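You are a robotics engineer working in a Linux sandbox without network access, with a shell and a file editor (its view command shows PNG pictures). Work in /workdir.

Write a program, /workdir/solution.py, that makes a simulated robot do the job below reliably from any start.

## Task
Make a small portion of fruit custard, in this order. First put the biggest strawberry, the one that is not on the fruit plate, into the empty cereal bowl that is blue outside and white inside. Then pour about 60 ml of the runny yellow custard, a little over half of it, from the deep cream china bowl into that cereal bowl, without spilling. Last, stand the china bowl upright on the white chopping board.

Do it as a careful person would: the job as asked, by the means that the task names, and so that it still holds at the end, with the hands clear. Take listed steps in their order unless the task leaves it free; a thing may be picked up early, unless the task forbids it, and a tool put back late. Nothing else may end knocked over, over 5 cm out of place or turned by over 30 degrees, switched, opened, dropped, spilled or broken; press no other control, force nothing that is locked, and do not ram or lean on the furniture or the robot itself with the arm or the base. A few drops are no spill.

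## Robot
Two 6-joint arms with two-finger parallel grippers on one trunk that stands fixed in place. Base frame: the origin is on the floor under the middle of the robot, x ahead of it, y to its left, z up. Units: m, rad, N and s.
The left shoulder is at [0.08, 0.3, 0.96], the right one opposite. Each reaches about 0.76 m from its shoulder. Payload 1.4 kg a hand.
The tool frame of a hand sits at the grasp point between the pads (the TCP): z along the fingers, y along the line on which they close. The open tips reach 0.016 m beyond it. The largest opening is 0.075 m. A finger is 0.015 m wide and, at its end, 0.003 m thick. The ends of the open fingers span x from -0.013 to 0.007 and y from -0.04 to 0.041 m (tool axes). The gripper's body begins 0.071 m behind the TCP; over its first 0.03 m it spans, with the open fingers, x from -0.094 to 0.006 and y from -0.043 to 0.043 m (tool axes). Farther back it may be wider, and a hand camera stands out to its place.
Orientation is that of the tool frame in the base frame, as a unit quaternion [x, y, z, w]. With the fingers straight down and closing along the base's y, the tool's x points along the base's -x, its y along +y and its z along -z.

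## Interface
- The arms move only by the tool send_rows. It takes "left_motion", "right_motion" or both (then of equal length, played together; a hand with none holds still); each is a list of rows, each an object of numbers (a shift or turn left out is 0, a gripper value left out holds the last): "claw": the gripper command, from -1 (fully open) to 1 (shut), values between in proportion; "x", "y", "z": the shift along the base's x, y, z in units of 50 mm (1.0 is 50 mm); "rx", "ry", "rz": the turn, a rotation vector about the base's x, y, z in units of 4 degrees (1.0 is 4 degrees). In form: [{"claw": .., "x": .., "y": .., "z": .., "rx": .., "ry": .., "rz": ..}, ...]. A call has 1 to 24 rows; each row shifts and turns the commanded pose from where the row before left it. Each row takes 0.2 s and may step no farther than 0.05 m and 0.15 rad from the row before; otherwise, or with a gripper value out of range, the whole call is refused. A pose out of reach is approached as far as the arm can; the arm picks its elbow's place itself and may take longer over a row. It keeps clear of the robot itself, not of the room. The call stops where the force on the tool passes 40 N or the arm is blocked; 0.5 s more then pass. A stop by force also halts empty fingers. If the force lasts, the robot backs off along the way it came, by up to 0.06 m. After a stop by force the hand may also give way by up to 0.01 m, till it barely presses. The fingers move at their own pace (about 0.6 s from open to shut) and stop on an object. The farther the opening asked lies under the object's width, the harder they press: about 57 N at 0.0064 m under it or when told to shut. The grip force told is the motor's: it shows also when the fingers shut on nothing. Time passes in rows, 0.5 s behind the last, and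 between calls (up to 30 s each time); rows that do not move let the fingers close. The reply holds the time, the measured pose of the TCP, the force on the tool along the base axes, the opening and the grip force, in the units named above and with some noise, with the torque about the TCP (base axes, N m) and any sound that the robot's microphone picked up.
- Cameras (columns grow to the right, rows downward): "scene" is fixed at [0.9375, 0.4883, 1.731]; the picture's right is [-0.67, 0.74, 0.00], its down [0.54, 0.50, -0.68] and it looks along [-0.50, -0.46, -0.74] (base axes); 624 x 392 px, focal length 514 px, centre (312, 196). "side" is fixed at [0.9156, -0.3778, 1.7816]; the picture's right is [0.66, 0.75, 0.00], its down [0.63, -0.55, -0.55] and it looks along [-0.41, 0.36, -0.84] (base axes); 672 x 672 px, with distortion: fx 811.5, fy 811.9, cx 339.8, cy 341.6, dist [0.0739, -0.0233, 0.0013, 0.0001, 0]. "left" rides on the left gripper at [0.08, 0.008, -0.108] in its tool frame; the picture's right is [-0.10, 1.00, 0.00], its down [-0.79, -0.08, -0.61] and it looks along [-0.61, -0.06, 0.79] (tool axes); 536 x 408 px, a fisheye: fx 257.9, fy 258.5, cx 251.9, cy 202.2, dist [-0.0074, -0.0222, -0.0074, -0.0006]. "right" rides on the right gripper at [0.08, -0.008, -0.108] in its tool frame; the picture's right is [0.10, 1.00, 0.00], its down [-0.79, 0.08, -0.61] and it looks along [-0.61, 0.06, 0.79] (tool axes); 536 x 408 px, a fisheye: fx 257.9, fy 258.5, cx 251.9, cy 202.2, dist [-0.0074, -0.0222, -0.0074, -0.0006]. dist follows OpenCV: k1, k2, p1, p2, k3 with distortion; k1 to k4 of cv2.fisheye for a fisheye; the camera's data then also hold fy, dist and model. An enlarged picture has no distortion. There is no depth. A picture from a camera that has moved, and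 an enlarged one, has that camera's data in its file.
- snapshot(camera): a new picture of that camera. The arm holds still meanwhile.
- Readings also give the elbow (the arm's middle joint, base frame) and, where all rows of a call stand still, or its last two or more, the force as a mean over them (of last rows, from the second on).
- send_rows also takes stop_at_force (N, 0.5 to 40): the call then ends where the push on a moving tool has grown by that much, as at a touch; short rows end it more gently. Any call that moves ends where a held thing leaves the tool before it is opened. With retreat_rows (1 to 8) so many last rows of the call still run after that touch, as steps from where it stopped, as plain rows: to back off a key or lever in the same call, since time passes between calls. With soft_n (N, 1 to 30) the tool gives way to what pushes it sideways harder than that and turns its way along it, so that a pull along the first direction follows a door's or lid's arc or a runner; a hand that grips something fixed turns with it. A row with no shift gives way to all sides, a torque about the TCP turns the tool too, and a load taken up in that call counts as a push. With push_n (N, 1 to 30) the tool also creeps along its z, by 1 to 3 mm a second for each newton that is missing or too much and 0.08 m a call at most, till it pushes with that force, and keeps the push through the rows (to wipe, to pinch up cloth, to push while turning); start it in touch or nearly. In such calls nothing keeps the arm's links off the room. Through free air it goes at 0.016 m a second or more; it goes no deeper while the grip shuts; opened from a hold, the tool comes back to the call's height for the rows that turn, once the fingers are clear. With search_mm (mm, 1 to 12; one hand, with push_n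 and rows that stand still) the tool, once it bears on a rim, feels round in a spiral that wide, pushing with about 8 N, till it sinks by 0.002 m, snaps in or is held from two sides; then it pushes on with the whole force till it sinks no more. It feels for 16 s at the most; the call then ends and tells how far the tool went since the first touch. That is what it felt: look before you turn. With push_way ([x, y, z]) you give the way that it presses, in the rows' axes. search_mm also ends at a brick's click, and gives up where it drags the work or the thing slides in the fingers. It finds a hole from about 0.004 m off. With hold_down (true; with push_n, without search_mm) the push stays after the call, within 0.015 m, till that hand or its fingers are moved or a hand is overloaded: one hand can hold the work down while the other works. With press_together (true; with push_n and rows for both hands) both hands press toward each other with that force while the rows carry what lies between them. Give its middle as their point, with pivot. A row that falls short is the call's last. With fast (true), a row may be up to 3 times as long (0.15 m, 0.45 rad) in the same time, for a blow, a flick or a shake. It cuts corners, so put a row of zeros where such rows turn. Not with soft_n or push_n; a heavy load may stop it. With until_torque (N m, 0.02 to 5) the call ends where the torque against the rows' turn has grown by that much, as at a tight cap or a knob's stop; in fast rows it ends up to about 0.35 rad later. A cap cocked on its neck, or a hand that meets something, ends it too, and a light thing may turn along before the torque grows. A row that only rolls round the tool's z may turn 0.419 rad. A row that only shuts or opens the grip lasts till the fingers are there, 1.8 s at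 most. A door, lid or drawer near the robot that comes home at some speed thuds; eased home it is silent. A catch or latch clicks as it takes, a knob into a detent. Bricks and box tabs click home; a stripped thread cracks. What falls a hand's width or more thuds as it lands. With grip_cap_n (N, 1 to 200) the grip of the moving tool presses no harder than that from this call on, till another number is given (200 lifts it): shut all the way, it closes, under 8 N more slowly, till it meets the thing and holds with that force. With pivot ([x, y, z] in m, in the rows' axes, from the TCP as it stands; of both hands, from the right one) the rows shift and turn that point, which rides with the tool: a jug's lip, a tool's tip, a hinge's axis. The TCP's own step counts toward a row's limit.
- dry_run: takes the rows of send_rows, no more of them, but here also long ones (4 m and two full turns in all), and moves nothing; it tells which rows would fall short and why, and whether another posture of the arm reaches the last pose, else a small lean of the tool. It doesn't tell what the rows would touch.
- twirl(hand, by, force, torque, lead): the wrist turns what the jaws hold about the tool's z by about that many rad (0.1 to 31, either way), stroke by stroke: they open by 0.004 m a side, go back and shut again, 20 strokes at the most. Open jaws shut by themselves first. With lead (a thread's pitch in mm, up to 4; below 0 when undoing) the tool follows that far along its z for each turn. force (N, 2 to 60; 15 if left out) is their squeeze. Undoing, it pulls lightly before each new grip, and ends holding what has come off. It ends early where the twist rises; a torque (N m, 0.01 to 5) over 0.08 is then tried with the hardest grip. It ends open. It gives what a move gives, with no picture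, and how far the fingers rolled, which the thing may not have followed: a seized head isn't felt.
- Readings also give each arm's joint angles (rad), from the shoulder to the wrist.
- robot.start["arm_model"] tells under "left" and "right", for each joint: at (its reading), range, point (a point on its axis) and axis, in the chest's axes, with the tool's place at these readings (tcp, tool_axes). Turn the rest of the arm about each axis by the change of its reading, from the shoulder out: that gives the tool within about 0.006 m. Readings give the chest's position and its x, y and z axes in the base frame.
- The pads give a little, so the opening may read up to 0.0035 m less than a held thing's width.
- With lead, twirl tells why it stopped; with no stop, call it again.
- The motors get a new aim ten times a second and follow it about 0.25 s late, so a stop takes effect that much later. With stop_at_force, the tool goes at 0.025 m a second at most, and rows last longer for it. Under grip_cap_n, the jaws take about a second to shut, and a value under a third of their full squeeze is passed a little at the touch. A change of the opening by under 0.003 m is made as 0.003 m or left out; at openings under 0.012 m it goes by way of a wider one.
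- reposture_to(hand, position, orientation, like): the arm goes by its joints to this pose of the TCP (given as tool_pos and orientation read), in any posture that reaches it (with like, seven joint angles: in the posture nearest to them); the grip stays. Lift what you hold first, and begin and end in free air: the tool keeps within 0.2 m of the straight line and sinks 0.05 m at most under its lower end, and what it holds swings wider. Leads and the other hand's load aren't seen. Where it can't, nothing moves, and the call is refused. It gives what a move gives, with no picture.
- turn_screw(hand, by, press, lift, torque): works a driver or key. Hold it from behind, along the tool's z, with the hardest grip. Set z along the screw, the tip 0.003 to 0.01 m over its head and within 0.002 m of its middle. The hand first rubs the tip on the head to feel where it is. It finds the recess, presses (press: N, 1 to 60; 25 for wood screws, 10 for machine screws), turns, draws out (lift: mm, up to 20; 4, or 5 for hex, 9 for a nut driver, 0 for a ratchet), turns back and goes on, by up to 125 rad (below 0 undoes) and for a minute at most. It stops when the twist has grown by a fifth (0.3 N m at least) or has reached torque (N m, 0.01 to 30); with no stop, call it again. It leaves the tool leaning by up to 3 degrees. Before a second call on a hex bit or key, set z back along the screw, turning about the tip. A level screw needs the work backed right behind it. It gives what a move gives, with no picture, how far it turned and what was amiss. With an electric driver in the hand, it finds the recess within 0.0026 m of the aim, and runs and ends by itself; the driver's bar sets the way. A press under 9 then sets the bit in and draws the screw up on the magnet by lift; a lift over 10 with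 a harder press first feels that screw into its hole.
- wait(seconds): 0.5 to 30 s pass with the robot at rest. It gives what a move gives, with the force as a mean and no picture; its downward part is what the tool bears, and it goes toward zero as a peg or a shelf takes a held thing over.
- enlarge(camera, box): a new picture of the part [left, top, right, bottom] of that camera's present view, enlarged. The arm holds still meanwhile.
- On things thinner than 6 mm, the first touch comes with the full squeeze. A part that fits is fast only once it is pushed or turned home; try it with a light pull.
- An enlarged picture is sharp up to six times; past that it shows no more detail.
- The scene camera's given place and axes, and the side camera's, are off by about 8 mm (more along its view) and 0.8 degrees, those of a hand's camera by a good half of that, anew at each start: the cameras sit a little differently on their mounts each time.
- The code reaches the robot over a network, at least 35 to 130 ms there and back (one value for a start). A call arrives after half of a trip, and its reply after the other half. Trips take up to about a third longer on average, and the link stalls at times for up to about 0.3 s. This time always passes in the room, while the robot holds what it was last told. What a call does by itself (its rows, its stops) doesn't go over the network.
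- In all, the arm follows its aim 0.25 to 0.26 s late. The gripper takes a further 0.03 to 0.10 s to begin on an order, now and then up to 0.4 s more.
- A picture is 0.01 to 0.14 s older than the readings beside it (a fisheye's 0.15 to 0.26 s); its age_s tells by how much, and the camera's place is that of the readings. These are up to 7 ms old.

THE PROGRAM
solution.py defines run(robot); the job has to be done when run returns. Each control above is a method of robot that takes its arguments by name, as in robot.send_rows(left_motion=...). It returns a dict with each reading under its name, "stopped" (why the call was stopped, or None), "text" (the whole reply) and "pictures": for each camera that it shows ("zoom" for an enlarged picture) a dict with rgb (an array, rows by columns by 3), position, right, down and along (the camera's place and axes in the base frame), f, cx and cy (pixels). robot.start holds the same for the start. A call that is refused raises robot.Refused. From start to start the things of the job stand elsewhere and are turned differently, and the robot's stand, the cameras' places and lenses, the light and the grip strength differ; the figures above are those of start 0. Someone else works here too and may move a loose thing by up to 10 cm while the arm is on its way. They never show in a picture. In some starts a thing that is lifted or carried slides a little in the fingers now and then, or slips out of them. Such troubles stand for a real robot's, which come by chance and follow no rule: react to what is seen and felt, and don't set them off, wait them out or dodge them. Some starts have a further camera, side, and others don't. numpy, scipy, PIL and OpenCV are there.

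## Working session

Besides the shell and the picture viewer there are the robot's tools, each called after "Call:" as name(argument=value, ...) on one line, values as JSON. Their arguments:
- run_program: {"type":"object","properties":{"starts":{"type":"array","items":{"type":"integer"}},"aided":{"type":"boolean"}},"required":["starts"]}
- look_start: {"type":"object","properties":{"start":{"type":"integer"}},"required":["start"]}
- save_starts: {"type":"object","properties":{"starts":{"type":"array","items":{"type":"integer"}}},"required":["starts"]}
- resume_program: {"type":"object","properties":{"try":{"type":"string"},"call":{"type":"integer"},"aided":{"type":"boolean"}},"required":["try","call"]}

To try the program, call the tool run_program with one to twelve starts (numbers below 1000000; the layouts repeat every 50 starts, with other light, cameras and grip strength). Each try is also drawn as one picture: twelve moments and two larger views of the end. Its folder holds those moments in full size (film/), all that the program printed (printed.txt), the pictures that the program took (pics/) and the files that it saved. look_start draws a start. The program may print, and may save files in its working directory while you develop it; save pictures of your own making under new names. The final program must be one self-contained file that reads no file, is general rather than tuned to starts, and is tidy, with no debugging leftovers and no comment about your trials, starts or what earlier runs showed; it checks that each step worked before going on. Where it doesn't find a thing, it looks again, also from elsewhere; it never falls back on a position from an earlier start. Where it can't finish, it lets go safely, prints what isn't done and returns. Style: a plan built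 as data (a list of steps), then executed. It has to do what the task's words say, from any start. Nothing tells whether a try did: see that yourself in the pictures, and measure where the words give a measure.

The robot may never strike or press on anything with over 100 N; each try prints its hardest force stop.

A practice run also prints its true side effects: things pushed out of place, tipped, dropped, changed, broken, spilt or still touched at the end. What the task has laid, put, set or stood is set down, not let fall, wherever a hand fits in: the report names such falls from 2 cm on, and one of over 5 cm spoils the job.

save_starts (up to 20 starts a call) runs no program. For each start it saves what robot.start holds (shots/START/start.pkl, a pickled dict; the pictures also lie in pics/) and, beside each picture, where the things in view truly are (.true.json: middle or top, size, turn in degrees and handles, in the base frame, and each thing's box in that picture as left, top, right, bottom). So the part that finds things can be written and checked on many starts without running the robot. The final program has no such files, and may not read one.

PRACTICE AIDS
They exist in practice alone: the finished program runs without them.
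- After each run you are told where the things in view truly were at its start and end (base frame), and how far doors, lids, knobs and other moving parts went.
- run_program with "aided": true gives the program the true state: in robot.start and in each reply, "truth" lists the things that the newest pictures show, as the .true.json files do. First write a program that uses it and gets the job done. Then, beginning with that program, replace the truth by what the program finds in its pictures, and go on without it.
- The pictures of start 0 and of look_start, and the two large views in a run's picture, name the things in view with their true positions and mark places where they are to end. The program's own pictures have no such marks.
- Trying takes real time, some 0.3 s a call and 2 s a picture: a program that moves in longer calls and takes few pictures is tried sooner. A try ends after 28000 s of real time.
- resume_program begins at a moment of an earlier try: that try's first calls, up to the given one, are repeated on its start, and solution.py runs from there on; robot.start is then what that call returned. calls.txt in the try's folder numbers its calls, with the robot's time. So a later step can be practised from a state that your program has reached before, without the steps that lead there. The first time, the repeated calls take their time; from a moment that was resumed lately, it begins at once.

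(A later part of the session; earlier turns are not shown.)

```bash
cd /workdir && cat src/e_job.py
```

```text
# ---------------------------------------------------------------- the job

BERRY, CEREAL_BOWL, CHINA_BOWL, BOARD = "strawberry", "cereal bowl", "china bowl", "chopping board"
FINDERS = {BERRY: find_berry, CEREAL_BOWL: find_cereal, CHINA_BOWL: find_china, BOARD: find_board}
HEIGHTS = {BERRY: BERRY_Z, CEREAL_BOWL: CEREAL_Z, CHINA_BOWL: CHINA_Z, BOARD: BOARD_Z}
SHAPES = {BERRY: BERRY_LUMP, CEREAL_BOWL: CEREAL, CHINA_BOWL: CHINA}
GOOD_WIDTHS = {BERRY: (0.024, 0.046), CEREAL_BOWL: (0.002, 0.016), CHINA_BOWL: (0.004, 0.014)}
EMPTY_WIDTH = 0.002
RIM_GRIP_N = 60.0
MOST_REGRIPS = 3

# Where a hand looks for what the fixed cameras do not show: ahead, and to its own side.
SEARCH_PLACES = [(0.55, 0.0), (0.55, 0.27), (0.42, 0.15)]

# At TYPICAL_TILT the china bowl keeps TYPICAL_ML; more tilt lets out ML_PER_TILT.
TYPICAL_TILT, TYPICAL_ML = 36 * DEG, 60.0
ML_PER_TILT = 3.5 / DEG
MOST_TILT = 56 * DEG
AFTERFLOW_ML = 3.0
FIRST_DOUBT_ML = 7.5
NEAR_ENOUGH_ML = 4.5


def on_level(view, place, height):
    """Where the line of sight to place is at that height."""
    return view.position + (place - view.position) * (height - view.position[2]) / (place[2] - view.position[2])


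class Job:
    """What is known about the kitchen, and the actions and checks that the plan is made of."""

    def __init__(self, robot):
        self.robot = robot
        readings = dict(robot.start)
        self.left, self.right = (Hand(robot, side, readings) for side in ("left", "right"))
        self.hand = self.right
        self.camera_shifts = {name: np.zeros(3) for name in robot.start["pictures"] if name not in ("left", "right")}
        self.seen = {}
        self.watched = None
        self.taken_from = None
        self.drawn_to = None
        self.grip = None
        self.first_width = self.last_width = None
        self.loose = False
        self.regrips = 0
        self.pour = None
        self.tilt = 0.0
        self.filling = None
        self.custard = FILLING_ML

    # Looking about

    def fixed_views(self):
        views = []
        for name, shift in self.camera_shifts.items():
            views.append(View(self.robot.snapshot(camera=name)["pictures"][name]))
            views[-1].position += shift
        return views

    def outlooks(self):
        """Ever more thorough looks: as things are, with the free hands out of the way, and through those hands."""
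        yield self.fixed_views()
        free = [hand for hand in (self.left, self.right) if not hand.holds]
        self.watched = None
        for hand in free:
            hand.withdraw(aside=0.7)
        yield self.fixed_views()
        for hand in free:
            for ahead, aside in SEARCH_PLACES:
                hand.swing(viewing_posture(hand, np.array([ahead, aside * hand.outward, COUNTER_Z])))
                view = hand.look()
                hand.withdraw()
                yield [view]

    def find(self, name, view, near=None):
        return find_china(view, near, self.custard) if name == CHINA_BOWL else FINDERS[name](view, near)

    def standing(self, name, view, place):
        """Where a thing that the view shows at place is, given that it stands on the counter or on the board."""
        place = on_level(view, place, HEIGHTS[name])
        if name != BOARD and BOARD in self.seen and board_margin(self.seen[BOARD], place) > 0:
            return on_level(view, place, HEIGHTS[name] + BOARD_Z - COUNTER_Z)
        return place

    def note(self, name, views):
        """Note where the views show a thing, if they do."""
        near = self.seen[BOARD].place if name == BOARD and BOARD in self.seen else None
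        finds = [seen._replace(place=self.standing(name, view, seen.place))
                 for view in views if (seen := self.find(name, view, near))]
        if finds:
            best = max(finds, key=lambda seen: seen.support)
            agreeing = [seen.place for seen in finds if flat_distance(seen.place, best.place) < 0.05]
            self.seen[name] = best._replace(place=at_height(np.mean(agreeing, axis=0), best.place[2]))
        return bool(finds)

    def locate(self, *names):
        for views in self.outlooks():
            names = [name for name in names if not self.note(name, views)]
            if not names:
                return
        raise Trouble(f"the {names[0]} is nowhere to be seen")

    def align_cameras(self):
        """Shift the fixed cameras so that they show the cereal bowl where the right hand has measured it."""
        self.right.withdraw()
        known = self.seen[CEREAL_BOWL].place
        for shift, view in zip(self.camera_shifts.values(), self.fixed_views()):
            seen = find_cereal(view, known)
            if seen and flat_distance(shown := on_level(view, seen.place, known[2]), known) < 0.065:
                shift += known - shown

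    def obstacles(self, *names):
        return [board_obstacle(self.seen[name]) if name == BOARD else bowl_obstacle(SHAPES[name], self.seen[name].place)
                for name in names]

    def look_at(self, hand, name):
        """Measure a thing against a hand; gives how far it is, by place or tilt, from what was thought."""
        before = self.seen[name].place
        seen = self.find(name, hand.look(), before)
        if seen is None or (place := hand.level_by(seen, before[2])) is None:
            return None
        self.seen[name] = Seen(place, UP, seen.support)
        return max(flat_distance(place, before), 0.2 * angle_between(seen.axis, UP))

    def other_bowls_moved(self, name):
        """Note anew where the bowls beside this thing stand; gives whether one of them has been moved."""
        views = self.fixed_views()
        places = {bowl: self.seen[bowl].place for bowl in (CEREAL_BOWL, CHINA_BOWL) if bowl != name}
        for bowl in places:
            self.note(bowl, views)
        return any(flat_distance(self.seen[bowl].place, place) > 0.03 for bowl, place in places.items())

    def watch(self, place, distance):
        if self.watched is None or flat_distance(place, self.watched) > 0.035:
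            self.left.rise()
            self.left.shut(10)
            self.left.swing(viewing_posture(self.left, place, distance))
            self.watched = place

    def watch_cereal(self):
        """A close view of the cereal bowl from the left hand, with the bowl as that view shows it."""
        for distance in (0.30, 0.32, 0.28, 0.34):
            self.watch(self.seen[CEREAL_BOWL].place, distance)
            if self.look_at(self.left, CEREAL_BOWL) is None:
                self.locate(CEREAL_BOWL)
            elif flat_distance(self.seen[CEREAL_BOWL].place, self.watched) <= 0.035:
                place = self.seen[CEREAL_BOWL].place
                view = self.left.look_closely(place + circle(16) * 0.09)
                cereal = fit_cereal(view, Seen(place, UP, 0), (0.005, 0.003, 0.002, 0.001))
                if cereal.support > 0.55:
                    return view, cereal
            self.watched = None
        raise Trouble("the left hand gets no view of the cereal bowl")

    def survey(self):
        self.locate(BOARD, BERRY, CEREAL_BOWL, CHINA_BOWL)

    def has_seen_all(self):
        return len(self.seen) == len(FINDERS)

    # Taking and letting go

    def rough_pose(self, name, plan):
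        """The pose to head for while a thing's place is in doubt; what seems out of reach may well be nearer."""
        for _ in range(3):
            place = self.seen[name].place
            with suppress(OutOfReach):
                return plan(place)
            self.seen[name] = Seen(place - 0.015 * heading(self.hand.arm.bearing(place)), UP, 0.0)
        return plan(self.seen[name].place)

    def close_in(self, name, plan, waypoints):
        """Bring the working hand to the pose that plan gives for a thing, looking again from each waypoint."""
        hand, stage = self.hand, 0
        position, axes = self.rough_pose(name, plan)
        hand.rise()
        hand.travel(waypoints(position)[0], axes)
        for _ in range(8):
            hand.settle(waypoints(position)[stage], axes, tolerance=0.004)
            moved = self.look_at(hand, name)
            if moved is None or moved > (0.012 if stage else 0.02) or self.other_bowls_moved(name):
                if stage:
                    hand.glide(waypoints(position)[0])
                elif moved is None:
                    hand.glide(over(hand, hand.position, 0.015, back=4))
                    if self.look_at(hand, name) is None:
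                        self.locate(name)
                stage = 0
                position, axes = self.rough_pose(name, plan)
                hand.travel(waypoints(position)[0], axes)
                continue
            position, axes = plan(self.seen[name].place)
            stage += 1
            if stage == len(waypoints(position)):
                hand.settle(waypoints(position)[-1], axes, tolerance=0.003)
                hand.come_down(position, axes)
                return position, axes
        raise Trouble(f"the {name} does not stay where it is seen")

    def still_holds(self, name):
        if self.hand.holds == name and self.hand.reading("width") < EMPTY_WIDTH:
            self.hand.release()
        return self.hand.holds == name

    def must_hold(self, name):
        if not self.still_holds(name):
            raise Trouble(f"the {name} is not in the fingers")

    def take_hold(self, name):
        self.taken_from = self.seen[name].place
        if name == BERRY:
            self.hand.shut_softly()
        else:
            self.hand.shut(RIM_GRIP_N)
        self.hand.holds = name
        low, high = GOOD_WIDTHS[name]
        if not low < self.hand.reading("width") < high:
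            self.let_go()
            raise Trouble(f"the fingers get no good hold of the {name}")

    def pinch_rim(self, name, pinches, neighbours, draw=0.0):
        hand = self.hand
        hand.open(RIM_OPENING)
        self.close_in(name, lambda place: rim_grip_pose(hand, place, pinches, self.obstacles(*neighbours), draw),
                      lambda at: [over(hand, at, *hover) for hover in RIM_HOVERS])
        self.take_hold(name)

    def let_go(self):
        hand = self.hand
        position, axes = hand.position, hand.axes
        hand.release()
        hand.settle(over(hand, position, 0.04), axes, step=0.006, tolerance=0.008)
        hand.glide(over(hand, position, 0.085))

    # The strawberry

    def cereal_beyond_reach(self):
        return flat_distance(self.seen[CEREAL_BOWL].place, SHOULDERS[1]) - EASY_REACH

    def draw_cereal_nearer(self):
        """Where the cereal bowl stands at the end of the arm's reach, draw it a little nearer by its rim."""
        hand, place = self.hand, self.seen[CEREAL_BOWL].place
        already_drawn = self.drawn_to is not None and flat_distance(place, self.drawn_to) < 0.045
        if hand.holds or already_drawn or self.cereal_beyond_reach() < 0:
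            return
        self.pinch_rim(CEREAL_BOWL, cereal_pinches(hand), (BERRY, CHINA_BOWL), MOST_DRAW)
        way = heading(hand.arm.bearing(self.taken_from))
        draw = -np.clip(self.cereal_beyond_reach() + 0.025, 0, MOST_DRAW) * way
        goal, self.drawn_to = hand.position + draw, self.taken_from + draw
        self.seen[CEREAL_BOWL] = Seen(self.drawn_to, UP, 1.0)
        for _ in range(3):
            if (hand.position - goal) @ way > 0.003:
                hand.glide(at_height(goal, hand.position[2]), step=0.004)
        self.let_go()
        self.align_cameras()

    def berry_grip(self, place):
        return berry_grip_pose(self.hand, place, self.obstacles(CEREAL_BOWL, CHINA_BOWL))

    def take_berry(self):
        if self.still_holds(BERRY):
            return
        hand = self.hand
        if self.taken_from is not None:
            hand.withdraw()
            self.locate(BERRY, CEREAL_BOWL, CHINA_BOWL)
        hand.open()
        position, _ = self.close_in(BERRY, self.berry_grip, lambda at: [at + UP * BERRY_HOVER, at + UP * 0.04])
        self.take_hold(BERRY)
        hand.glide(position + UP * BERRY_HOVER, step=0.012)
        self.must_hold(BERRY)

    def lay_berry(self):
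        hand = self.hand

        def plan(place):
            return berry_release_pose(hand, place, self.obstacles(CEREAL_BOWL, CHINA_BOWL))

        def waypoints(at):
            return [over(hand, at, CEREAL_Z + 0.065 - at[2])]

        position, axes = self.close_in(CEREAL_BOWL, plan, waypoints)
        self.must_hold(BERRY)
        hand.open(min(hand.reading("width") + 0.014, BERRY_OPENING + 0.004))
        hand.glide(position + UP * 0.012)
        hand.glide(waypoints(position)[0], axes, step=0.012)

    def berry_is_in(self):
        if self.still_holds(BERRY):
            return False
        self.hand.withdraw()
        return berry_in(*self.watch_cereal())

    # Carrying the china bowl

    def held_china(self):
        return Seen(self.hand.position + self.hand.axes @ self.grip.place, self.hand.axes @ self.grip.axis, 1.0)

    def has_slid(self):
        """The fingers close a little whenever the china bowl's wall slides between them."""
        self.must_hold(CHINA_BOWL)
        return abs(self.hand.reading("width") - self.last_width) > 0.00025

    def take_china(self):
        hand = self.hand
        if not self.still_holds(CHINA_BOWL):
            hand.withdraw()
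            self.locate(CHINA_BOWL)
            self.pinch_rim(CHINA_BOWL, [china_pinch(hand)], (CEREAL_BOWL, BOARD))
            self.grip, self.tilt, self.loose = china_pinch(hand), 0.0, False
            self.first_width = self.last_width = hand.reading("width")
            self.lift_china()
        self.raise_china()

    def lift_china(self):
        """Lift the bowl off bit by bit, which keeps the soft joints from dragging it as they take up its weight."""
        hand = self.hand
        position, axes = hand.position, hand.axes
        for _ in range(10):
            hand.glide(at_height(position, hand.position[2] + 0.012), axes, step=0.004)
            self.must_hold(CHINA_BOWL)
            if abs(hand.reading("width") - self.first_width) > 0.0012:
                break
            if hand.position[2] > position[2] + 0.012:
                return
        hand.touch_down(position[2])
        self.let_go()
        raise Trouble("the grip on the china bowl gives way")

    def raise_china(self):
        """Bring the held bowl up to the height at which it passes over the other things."""
        hand, missing = self.hand, CARRY_Z - self.held_china().place[2]
        if missing > 0.012:
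            hand.settle(aloft(hand, hand.position, missing), hand.axes, tolerance=0.005)
        self.must_hold(CHINA_BOWL)

    def carry_china(self, rims, worth):
        """Carry the china bowl to above the best of these places; gives the pose in which it stands there."""
        hand = self.hand
        position, axes = standing_pose(hand, self.grip, rims, worth, self.obstacles(CEREAL_BOWL, BOARD))
        self.raise_china()
        hand.settle(aloft(hand, position, CARRY_Z - rims[0, 2]), axes, step=0.014, turn=0.04, tolerance=0.008)
        self.must_hold(CHINA_BOWL)
        return position, axes

    def set_china_down(self, position, axes):
        hand, rim_height = self.hand, (position + axes @ self.grip.place)[2]
        hand.glide(aloft(hand, position, 0.04), axes, step=0.008)
        hand.settle(position + UP * LANDING, axes, step=0.005, tolerance=0.004)
        hand.touch_down(position[2])
        self.seen[CHINA_BOWL] = Seen(at_height(self.held_china().place, rim_height), UP, 1.0)
        self.let_go()

    def put_china_back(self):
        self.level_china()
        self.set_china_down(*self.carry_china(self.taken_from[None], np.zeros(1)))

    def put_loose_china_back(self):
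        """A bowl that has slid far in the fingers is put down, to be taken anew."""
        if self.loose and self.still_holds(CHINA_BOWL):
            self.regrips += 1
            self.put_china_back()

    # The custard

    def watch_china(self):
        """A close view of the held china bowl from the left hand, with the bowl as that view shows it."""
        place = self.held_china().place
        view = self.left.look_closely(place + circle(16) * 0.085)
        china = self.find(CHINA_BOWL, view, place)
        if china is None:
            raise Trouble("the left hand does not see the china bowl")
        return view, china

    def aim(self):
        """Bring the upright china bowl to its pouring place, by what the left hand sees of both bowls."""
        hand = self.hand
        self.watch_cereal()
        for _ in range(6):
            cereal = self.seen[CEREAL_BOWL].place
            try:
                self.pour = pour_plan(hand, self.grip, cereal)
            except OutOfReach:
                self.loose = True
                raise
            hand.settle(*pouring(hand, self.grip, self.pour, 0.0), step=0.012, turn=0.04, tolerance=0.003)
            self.must_hold(CHINA_BOWL)
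            self.watch_cereal()
            held, china = self.held_china(), self.watch_china()[1]
            miss = china.place - held.place - (self.seen[CEREAL_BOWL].place - cereal)
            offset = at_height(held.place - china.place, 0)
            self.left.shift = self.left.shift + offset
            self.seen[CEREAL_BOWL] = Seen(self.seen[CEREAL_BOWL].place + offset, UP, 1.0)
            self.grip = hand.grip_on(china._replace(place=china.place + offset))
            self.last_width = hand.reading("width")
            self.loose = self.regrips < MOST_REGRIPS and (
                self.last_width < min(0.0054, self.first_width - 0.0008)
                or angle_between(self.grip.axis, china_pinch(hand).axis) > 14 * DEG)
            if self.loose or np.linalg.norm(miss) < 0.006 and angle_between(china.axis, UP) < 3 * DEG:
                return
        raise Trouble("the china bowl does not get over the cereal bowl")

    def tip(self, tilt, pace):
        """Tilt the china bowl about its lip by pace (rad) in a row, making up piece by piece for the arm's lag."""
        hand = self.hand
        for end in np.linspace(self.tilt, tilt, int(abs(tilt - self.tilt) / (5 * pace)) + 2)[1:]:
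            if end > self.tilt and self.has_slid():
                return
            tilts = np.linspace(self.tilt, end, int(abs(end - self.tilt) / pace) + 2)
            positions, axes = pouring(hand, self.grip, self.pour, tilts)
            self.tilt = end
            hand.follow(positions + np.outer(np.linspace(0, 0.7, len(tilts)), positions[0] - hand.position), axes)

    def level_china(self):
        if self.tilt:
            self.tip(0.0, 2.5 * DEG)

    def gauge(self):
        """Read how much the upright china bowl holds, once the custard lies still."""
        readings = []
        while len(readings) < 2 or abs(readings[-1] - readings[-2]) > 2:
            self.hand.wait(1.5)
            view, china = self.watch_china()
            readings.append(custard_in(view, CHINA, china, UP))
            if readings[-1] is None or len(readings) > 5:
                raise Trouble("the custard's level cannot be read")
        self.custard = np.mean(readings[-2:])
        self.filling = self.filling or self.custard

    def poured(self):
        return self.filling - self.custard if self.filling else 0.0

    def pour_once(self, tilt):
        """Tilt the china bowl that far till it stops running, and bring it upright again.

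        Gives the tilt that was reached, or None where the bowl slid in the fingers.
        """
        hand = self.hand
        self.tip(20 * DEG, 2 * DEG)
        self.tip(tilt, 0.8 * DEG)
        if not self.has_slid():
            hand.glide(*pouring(hand, self.grip, self.pour, tilt), step=0.003, turn=0.8 * DEG)
        for _ in range(3):
            if not self.has_slid():
                hand.wait(0.7)
        reached = angle_between(self.held_china().axis, UP)
        self.tip(max(self.tilt - 12 * DEG, 0), 2.5 * DEG)
        hand.wait(1.5)
        self.level_china()
        return None if self.has_slid() else reached

    def pour_portion(self):
        """Pour a little less than is missing and read the level, till it is near enough."""
        self.level_china()
        tilt = None
        for _ in range(8):
            self.aim()
            if self.loose:
                raise Trouble("the china bowl has slid too far in the fingers")
            self.gauge()
            if self.poured() > PORTION_ML - NEAR_ENOUGH_ML:
                return
            if tilt is None:
                tilt = TYPICAL_TILT + (TYPICAL_ML - self.custard - FIRST_DOUBT_ML) / ML_PER_TILT
            helping = PORTION_ML - self.poured() - AFTERFLOW_ML
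            tilt = self.pour_once(min(tilt + helping / ML_PER_TILT, MOST_TILT))
        raise Trouble("the custard does not run out")

    def portion_is_in(self):
        if self.poured() <= PORTION_ML - NEAR_ENOUGH_ML:
            return False
        view, cereal = self.watch_cereal()
        return custard_in(view, CEREAL, cereal, cereal.axis) is not None

    # The china bowl's last place

    def carry_china_to_board(self):
        """Carry the china bowl to above the board, and make sure that the board is still under it."""
        self.locate(BOARD)
        for _ in range(3):
            board = self.seen[BOARD]
            pose = self.carry_china(*places_on(board))
            self.note(BOARD, self.fixed_views())
            if flat_distance(self.seen[BOARD].place, board.place) < BOARD_DOUBT:
                self.seen[BOARD] = board
                return pose
        raise Trouble("the chopping board does not stay where it is seen")

    def stand_china(self):
        """Stand the china bowl on the board; where that is out of reach, the left hand takes over on the counter."""
        if self.hand is self.right and self.still_holds(CHINA_BOWL):
            self.level_china()
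            self.left.withdraw(aside=0.5)
            try:
                return self.set_china_down(*self.carry_china_to_board())
            except OutOfReach:
                places = places_between(self.taken_from, self.seen[BOARD], self.seen[CEREAL_BOWL].place)
                self.set_china_down(*self.carry_china(*places))
        if not self.still_holds(CHINA_BOWL):
            self.hand.withdraw(aside=0.5)
            self.locate(BOARD, CHINA_BOWL)
            self.hand = self.left if flat_distance(self.seen[CHINA_BOWL].place, SHOULDERS[0]) < 0.67 else self.right
            self.take_china()
        self.set_china_down(*self.carry_china_to_board())

    def china_is_on_board(self):
        if self.still_holds(CHINA_BOWL):
            return False
        self.hand.withdraw(aside=0.5)
        for views in self.outlooks():
            margins = [board_margin(board, on_level(view, china.place, BOARD_Z + CHINA.height)) for view in views
                       if (china := self.find(CHINA_BOWL, view, self.seen[CHINA_BOWL].place))
                       and (board := find_board(view, self.seen[BOARD].place))]
            if margins:
                return np.mean(margins) > LEAST_MARGIN - 0.01
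        return False

    # Ending

    def clear_hands(self):
        """Put back whatever is still held, and take both hands away from the counter."""
        hand = self.hand
        if self.still_holds(CHINA_BOWL):
            self.put_china_back()
        elif self.still_holds(BERRY):
            position, axes = self.berry_grip(self.taken_from)
            hand.rise()
            hand.travel(position + UP * BERRY_HOVER, axes)
            hand.come_down(position, axes)
        if hand.holds:
            self.let_go()
        for hand in (self.right, self.left):
            hand.withdraw()

    def hands_are_clear(self):
        return all(not hand.holds and np.abs(hand.posture - hand.rest).max() < 0.25 for hand in (self.left, self.right))


# ---------------------------------------------------------------- the plan

Step = namedtuple("Step", "aim actions check tries")
PLAN = [
    Step("find the things", [Job.survey], Job.has_seen_all, tries=2),
    Step("put the strawberry into the cereal bowl",
         [Job.draw_cereal_nearer, Job.take_berry, Job.lay_berry, Job.align_cameras], Job.berry_is_in, tries=5),
    Step("pour 60 ml of custard into the cereal bowl",
         [Job.put_loose_china_back, Job.draw_cereal_nearer, Job.take_china, Job.pour_portion],
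         Job.portion_is_in, tries=10),
    Step("stand the china bowl on the chopping board", [Job.stand_china], Job.china_is_on_board, tries=6),
]
ENDING = Step("clear the hands", [Job.clear_hands], Job.hands_are_clear, tries=3)


@contextmanager
def reporting_trouble(job, step):
    try:
        yield
    except (Trouble, ValueError, job.robot.Refused) as trouble:
        print(f"Trouble while trying to {step.aim}: {trouble}.")


def carry_out(job, step):
    """Do a step till its check holds or its tries are used up."""
    for _ in range(step.tries):
        with reporting_trouble(job, step):
            for action in step.actions:
                action(job)
        with reporting_trouble(job, step):
            if step.check(job):
                return True
    return False


def run(robot):
    job = Job(robot)
    undone = list(PLAN)
    while undone and carry_out(job, undone[0]):
        undone.pop(0)
    if not carry_out(job, ENDING):
        undone.append(ENDING)
    for step in undone:
        print(f"Not done: {step.aim}.")
    if not undone:
        print(f"Done, with about {job.poured():.0f} ml of custard poured.")
```

```bash
cd /workdir && cat src/a_head.py src/c_arm.py
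```

```text
"""Fruit custard: strawberry into the cereal bowl, 60 ml of custard over it, china bowl onto the board.

The fixed cameras tell roughly where things are. The hand cameras measure each thing against the
hand just before it is touched, and the left one reads the custard's level between short pours.
"""
from collections import namedtuple
from contextlib import contextmanager, suppress
from functools import partial

import cv2
import numpy as np
from scipy.ndimage import map_coordinates
from scipy.optimize import least_squares
from scipy.spatial.transform import Rotation

UP = np.array([0.0, 0.0, 1.0])
DEG = np.pi / 180

PORTION_ML = 60.0
FILLING_ML = 110.0
BERRY_RADIUS = 0.018
BOARD_SIZE = np.array([0.30, 0.20])
BOARD_DOUBT = 0.04

# Heights of the counter, the board's top, the strawberry's middle and the two rims.
COUNTER_Z = 0.900
BOARD_Z = COUNTER_Z + 0.012
BERRY_Z = COUNTER_Z + BERRY_RADIUS
CHINA_Z = COUNTER_Z + 0.051
CEREAL_Z = COUNTER_Z + 0.068


class Trouble(Exception):
    """A step did not work; it may be tried again."""


class OutOfReach(Trouble):
    """No pose of the hand does what is wanted."""


# ---------------------------------------------------------------- geometry

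def unit(v):
    v = np.asarray(v, float)
    return v / np.maximum(np.linalg.norm(v, axis=-1, keepdims=True), 1e-12)


def rot(vector):
    return Rotation.from_rotvec(vector).as_matrix()


def rotvec(matrix):
    return Rotation.from_matrix(matrix).as_rotvec()


def angle_between(a, b):
    return np.arctan2(np.linalg.norm(np.cross(a, b), axis=-1), np.sum(a * b, axis=-1))


def turn_onto(a, b):
    """The shortest turn that takes direction a onto direction b."""
    return rot(unit(np.cross(a, b)) * angle_between(a, b))


def heading(angle):
    angle = np.asarray(angle, float)
    return np.stack([np.cos(angle), np.sin(angle), np.zeros_like(angle)], axis=-1)


def circle(count):
    return heading(np.arange(count) * 2 * np.pi / count)


def flat_distance(a, b):
    return np.linalg.norm((np.asarray(a) - b)[..., :2], axis=-1)


def at_height(point, z):
    return np.array([point[0], point[1], z])


def grid(*axes):
    """All combinations of the given values, one array per axis."""
    return [a.ravel() for a in np.meshgrid(*axes, indexing="ij")]


class BowlShape:
    """A round bowl. Profiles are (radius, height) in mm from the middle of the rim, top down."""

    def __init__(self, outside, inside):
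        self.outside = np.array(outside) / 1000
        self.inside = np.array(inside) / 1000
        self.radius = self.outside[:, 0].max()
        self.height = -self.outside[-1, 1]
        self.floor = self.inside[-1, 1]
        self.levels = np.arange(self.floor, self.inside[0, 1], 0.0001)
        self.volumes = np.cumsum(np.pi * self.inner_radius(self.levels) ** 2) * 0.0001 * 1e6
        self.skin = np.concatenate([circle(72) * r + UP * z for r, z in self.outside])
        outline = np.concatenate([[[0, self.floor]], self.inside[::-1], self.outside])
        start, run = outline[:-1], np.diff(outline, axis=0)
        offset = np.column_stack(grid(np.arange(120), np.arange(-80, 40)))[:, None] / 1000 - start
        share = np.clip(np.sum(offset * run, axis=-1) / np.sum(run * run, axis=-1), 0, 1)
        self.gaps = np.linalg.norm(offset - share[..., None] * run, axis=-1).min(axis=-1).reshape(120, 120)

    def inner_radius(self, level):
        return np.interp(level, self.inside[::-1, 1], self.inside[::-1, 0])

    def millilitres(self, level, tilt):
        """What the bowl holds, tilted, up to a level that is measured from the middle of its rim."""
        radii = self.inner_radius(self.levels)
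        wet = np.clip((level - self.levels * np.cos(tilt)) / (radii * np.sin(tilt) + 1e-6), -1, 1)
        return np.sum(radii ** 2 * (np.arccos(-wet) + wet * np.sqrt(1 - wet ** 2))) * 0.0001 * 1e6

    def level_of(self, millilitres):
        return float(np.interp(millilitres, self.volumes, self.levels))

    def gap(self, points):
        """Distance from the wall (true up to 4 cm) of points that are given from the middle of the rim."""
        cells = [1000 * np.hypot(points[..., 0], points[..., 1]), 1000 * points[..., 2] + 80]
        return map_coordinates(self.gaps, cells, order=1, mode="nearest")


CHINA = BowlShape(
    outside=[(53.4, 0), (54.8, -1.3), (54.3, -5), (53.2, -10), (52, -15), (50.3, -20), (48.3, -25),
             (46, -30), (43.2, -35), (39.6, -40), (34.5, -45), (27, -51)],
    inside=[(51.5, -1), (49.5, -10), (47.5, -16), (45.2, -21.4), (43.6, -25), (41.1, -30), (38, -35),
            (33.5, -40), (25, -44.5)])
CEREAL = BowlShape(
    outside=[(73.8, 0), (75, -2), (72.5, -15), (66, -30), (56, -45), (37, -61), (36, -68)],
    inside=[(72, -1), (69, -15), (62.5, -30), (53.5, -43.7), (48.6, -48.5), (43.8, -52.6), (38.5, -57),
            (33, -61.2)])
BERRY_LUMP = BowlShape(outside=[(10, 20), (21, 8), (21, -17)], inside=[(9, 19), (1, 18)])

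# A thing as seen. For a bowl: the middle of its rim and its axis. For the board: the middle of its top
# and the way of its long side. support tells how well the picture bears it out.
Seen = namedtuple("Seen", "place axis support")


# ---------------------------------------------------------------- arms

JOINTS = [0, 1, 3, 4, 5, 6]
FINGERS_DOWN = np.diag([-1.0, 1.0, -1.0])
FULL_OPENING = 0.075
LEAST_GRIP_N = 1.0
SLACK_GRIP_N = 2.0
MOST_LEAN = 15 * DEG
MOST_SAG = 0.05


class Arm:
    """The kinematics of one arm, for many postures at once."""

    def __init__(self, start, side):
        model, chest = start["arm_model"][side], np.array(start["chest position"])
        self.zero = np.array(model["at"])[JOINTS]
        self.pivots = np.array(model["point"])[JOINTS] + chest
        self.axles = unit(np.array(model["axis"])[JOINTS])
        self.tcp = np.array(model["tcp"]) + chest
        self.tool = Rotation.from_matrix(np.array(model["tool_axes"]).T).as_matrix()
        # A margin on every joint, and a wide one before the elbow stretches out.
        self.low, self.high = (np.array(model["range"])[JOINTS] + [0.08, -0.08]).T
        self.low[2] = 0.42

    def bearing(self, points):
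        offset = np.asarray(points) - self.pivots[0]
        return np.arctan2(offset[..., 1], offset[..., 0])

    def chain(self, postures):
        """Tool positions and axes, with each joint's pivot and axle."""
        turn, shift = np.tile(np.eye(3), (len(postures), 1, 1)), 0
        pivots, axles = [], []
        for pivot, axle, angles in zip(self.pivots, self.axles, (postures - self.zero).T):
            pivots.append(turn @ pivot + shift)
            axles.append(turn @ axle)
            turn = turn @ rot(angles[:, None] * axle)
            shift = pivots[-1] - turn @ pivot
        return turn @ self.tcp + shift, turn @ self.tool, np.stack(pivots, 1), np.stack(axles, 1)

    def poses(self, postures):
        return self.chain(postures)[:2]

    def solve(self, positions, axes):
        """Postures for tool poses, and which of the poses they reach."""
        postures = np.tile([0, 0.6, 1.2, 0.5, 1.57, 0], (len(positions), 1))
        postures[:, 0] = self.bearing(positions) * self.axles[0, 2]
        for _ in range(25):
            tcp, tool, pivots, axles = self.chain(postures)
            miss = np.hstack([positions - tcp, 0.2 * rotvec(axes @ tool.transpose(0, 2, 1))])
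            slopes = np.concatenate([np.cross(axles, tcp[:, None] - pivots), 0.2 * axles], axis=2)
            step = np.linalg.solve(slopes @ slopes.transpose(0, 2, 1) + 1e-4 * np.eye(6),
                                   slopes @ miss[..., None])[..., 0]
            step /= np.maximum(1, 2 * np.abs(step).max(axis=1, keepdims=True))
            postures = np.clip(postures + step, self.low, self.high)
        return postures, np.linalg.norm(miss, axis=1) < 0.001


def hand_skin(opening):
    """Points on the fingers, the gripper's body, the camera and the wrist, in the tool's frame."""
    z, share, side, outer = grid(np.linspace(0.007, -0.065, 10), [0, 0.5, 1], [-1, 1], [0, 1])
    slanted = np.interp(z, [-0.06, -0.04, 0.015], [-0.09, -0.05, -0.007])
    thickness = np.interp(z, [-0.05, -0.02, 0.015], [0.0235, 0.0095, 0.003])
    fingers = np.column_stack([0.007 + share * (slanted - 0.007), side * (opening / 2 + outer * thickness), z])
    body = np.column_stack(grid(np.linspace(-0.094, 0.006, 6), np.linspace(-0.048, 0.048, 9), [-0.07, -0.10]))
    camera = np.column_stack(grid([0.074, 0.100], [-0.02, 0, 0.02], [-0.105, -0.131]))
    boom = np.linspace([0, 0, -0.128], [0.075, 0, -0.114], 8)
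    wrist = np.concatenate([circle(12) * 0.04 + [-0.044, 0, z] for z in (-0.13, -0.17, -0.21, -0.25)])
    return np.concatenate([fingers, body, camera, boom, wrist])


def placed(points, positions, axes):
    """Points of the tool's frame at each of the poses."""
    return positions[:, None] + points @ axes.transpose(0, 2, 1)


class Hand:
    """One arm with its gripper and camera. Its pose is the readings put right by shift and lean."""

    def __init__(self, robot, side, readings):
        self.robot, self.side, self.readings = robot, side, readings
        self.arm = Arm(robot.start, side)
        self.outward = 1 if side == "left" else -1
        self.shift, self.lean = np.zeros(3), np.eye(3)
        self.holds = None
        self.rest = self.solve(self.position[None] + [-0.03, 0, 0.145], rot([[0, -15 * DEG, 0]]) @ self.axes)[0][0]
        self.camera = View(robot.start["pictures"][side])
        self.camera_offset = camera_offset(self.camera, self.position, self.axes)
        self.camera.position = self.axes.T @ (self.camera.position - self.position)
        self.camera.axes = self.axes.T @ self.camera.axes

    def reading(self, name):
        return self.readings[f"{self.side}_{name}"]

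    @property
    def position(self):
        return self.reading("tool_pos") + self.shift

    @property
    def axes(self):
        return Rotation.from_quat(self.reading("orientation")).as_matrix() @ self.lean

    @property
    def posture(self):
        return np.array(self.reading("joint angles"))[JOINTS]

    def solve(self, positions, axes):
        return self.arm.solve(positions - self.shift, axes @ self.lean.T)

    def send(self, rows, **options):
        for first in range(0, len(rows), 24):
            reply = self.robot.send_rows(**{f"{self.side}_motion": rows[first:first + 24]}, **options)
            self.readings.update(reply)
            if reply["stopped"]:
                self.wait(1.5)
                raise Trouble(f"the {self.side} arm was stopped: {reply['stopped']}")

    def wait(self, seconds):
        self.readings.update(self.robot.wait(seconds=seconds))

    def follow(self, positions, axes):
        """Step from each pose to the next, beginning where the hand is."""
        steps = np.hstack([np.diff(positions, axis=0) / 0.05,
                           rotvec(axes[1:] @ axes[:-1].transpose(0, 2, 1)) / (4 * DEG)])
        self.send([dict(zip(("x", "y", "z", "rx", "ry", "rz"), step)) for step in steps.tolist()])

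    def glide(self, position, axes=None, step=0.02, turn=0.08):
        """Go in a straight line, by at most step (m) and turn (rad) in a row."""
        shift = position - self.position
        swing = np.zeros(3) if axes is None else rotvec(axes @ self.axes.T)
        rows = int(max(np.linalg.norm(shift) / step, np.linalg.norm(swing) / turn)) + 1
        share = np.linspace(0, 1, rows + 1)[:, None]
        self.follow(shift * share, rot(swing * share))

    def settle(self, position, axes, step=0.01, turn=0.05, tolerance=0.002):
        """Glide, then make up for what the soft joints leave undone."""
        for _ in range(5):
            self.glide(position, axes, step, turn)
            if (np.linalg.norm(position - self.position) < tolerance
                    and np.linalg.norm(rotvec(axes @ self.axes.T)) < 1.5 * DEG):
                return
        if np.linalg.norm(position - self.position) > 0.012:
            raise Trouble(f"the {self.side} hand does not get to its place")

    def swing(self, posture):
        """Go to a posture by the joints."""
        for _ in range(3):
            positions, axes = self.arm.poses(np.linspace(self.posture, posture, 30))
            longest = max(np.linalg.norm(np.diff(positions, axis=0), axis=1).max() / 0.035,
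                          np.linalg.norm(rotvec(axes[1:] @ axes[:-1].transpose(0, 2, 1)), axis=1).max() / 0.12)
            self.follow(*self.arm.poses(np.linspace(self.posture, posture, int(longest * 29) + 2)))
            if np.abs(self.posture - posture).max() < 0.2:
                return
        raise Trouble(f"the {self.side} arm does not get to its posture")

    def travel(self, position, axes):
        self.swing(self.solve(position[None], axes[None])[0][0])

    def rise(self, height=1.0):
        """Go straight up until all of the hand is at least that high."""
        lowest = placed(hand_skin(FULL_OPENING), self.position[None], self.axes[None])[..., 2].min()
        if lowest < height - 0.01:
            self.glide(self.position + UP * (height - lowest))

    def withdraw(self, aside=0.0):
        """Go to the resting posture in front of the counter, turned outward by aside (rad)."""
        self.rise()
        self.swing(self.rest + np.eye(6)[0] * self.outward * self.arm.axles[0, 2] * aside)

    def come_down(self, position, axes):
        """Settle on a pose from above; where something holds the hand just short of it, ease off and stay there."""
        self.glide(position, axes, step=0.008, turn=0.05)
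        in_vain = np.zeros(3)
        for _ in range(10):
            before = self.position
            if np.linalg.norm(position - before) < 0.003 or np.abs(in_vain).max() > 0.015:
                break
            self.glide(position, axes)
            in_vain = np.where(np.abs(self.position - before) < 0.001, in_vain + position - before, 0.0)
        if np.abs(in_vain).max() > 0.005:
            self.glide(self.position - in_vain)
        if np.linalg.norm(position - self.position) > 0.018:
            raise Trouble(f"something is in the way of the {self.side} hand")

    def touch_down(self, height):
        """Sink in short steps till the hand stays behind them, near the height where its load should land.

        The first steps may go into the joints' friction, so a halt counts only after the hand has sunk.
        """
        heights = [self.position[2]]
        while heights[-1] > height - 0.03 and len(heights) < 18:
            self.glide(self.position - UP * 0.005, step=0.003)
            heights.append(self.position[2])
            under_way = heights[0] - heights[-1] > 0.005 or len(heights) > 6
            if under_way and len(heights) > 2 and heights[-3] - heights[-1] < 0.003 and heights[-1] < height + 0.025:
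                self.glide(self.position + UP * 0.004)
                return
        raise Trouble("nothing is there to stand on")

    def open(self, opening=FULL_OPENING):
        self.holds = None
        self.send([{"claw": 1 - 2 * opening / FULL_OPENING}])

    def release(self):
        self.open(min(self.reading("width") + 0.03, FULL_OPENING))

    def shut(self, force):
        self.send([{"claw": 1.0}, {}, {}], grip_cap_n=force)

    def shut_softly(self):
        """Stop the fingers at the touch, since more force may come as one crushing step; a slack hold is taken anew."""
        self.shut(LEAST_GRIP_N)
        for _ in range(4):
            if self.reading("gripper_force") < SLACK_GRIP_N:
                self.release()
                self.shut(LEAST_GRIP_N)

    def view_of(self, picture):
        view = View(picture)
        view.position = view.position + self.shift
        view.turn_about(self.position, self.axes @ self.lean @ self.axes.T)
        view.position = view.position + self.axes @ self.camera_offset
        return view

    def look(self):
        return self.view_of(self.robot.snapshot(camera=self.side)["pictures"][self.side])

    def look_closely(self, points):
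        """An enlarged view of the given points."""
        pixels = self.camera.project((points - self.position) @ self.axes)
        return self.view_of(enlarged(self.robot, self.side, pixels, self.camera.size))

    def level_by(self, thing, height):
        """Take a thing that stands upright at a known height as plumb line and gauge; gives where it then is.

        Gives None, and changes nothing, where the readings would have to be farther off than they can be.
        """
        turn = turn_onto(thing.axis, UP)
        place = self.position + turn @ (thing.place - self.position)
        lean, shift = self.lean @ rot(rotvec(turn) @ self.axes), self.shift + UP * (height - place[2])
        if np.linalg.norm(rotvec(lean)) > MOST_LEAN or abs(shift[2]) > MOST_SAG:
            return None
        self.lean, self.shift = lean, shift
        return at_height(place, height)

    def grip_on(self, bowl):
        """A bowl's pose in the tool's frame."""
        return Seen((bowl.place - self.position) @ self.axes, bowl.axis @ self.axes, bowl.support)


def enlarged(robot, camera, pixels, size):
    low = np.clip(pixels.min(axis=0), 0, size - 40)
    high = np.clip(pixels.max(axis=0), low + 40, size)
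    return robot.enlarge(camera=camera, box=[int(v) for v in (*low, *high)])["pictures"]["zoom"]
```

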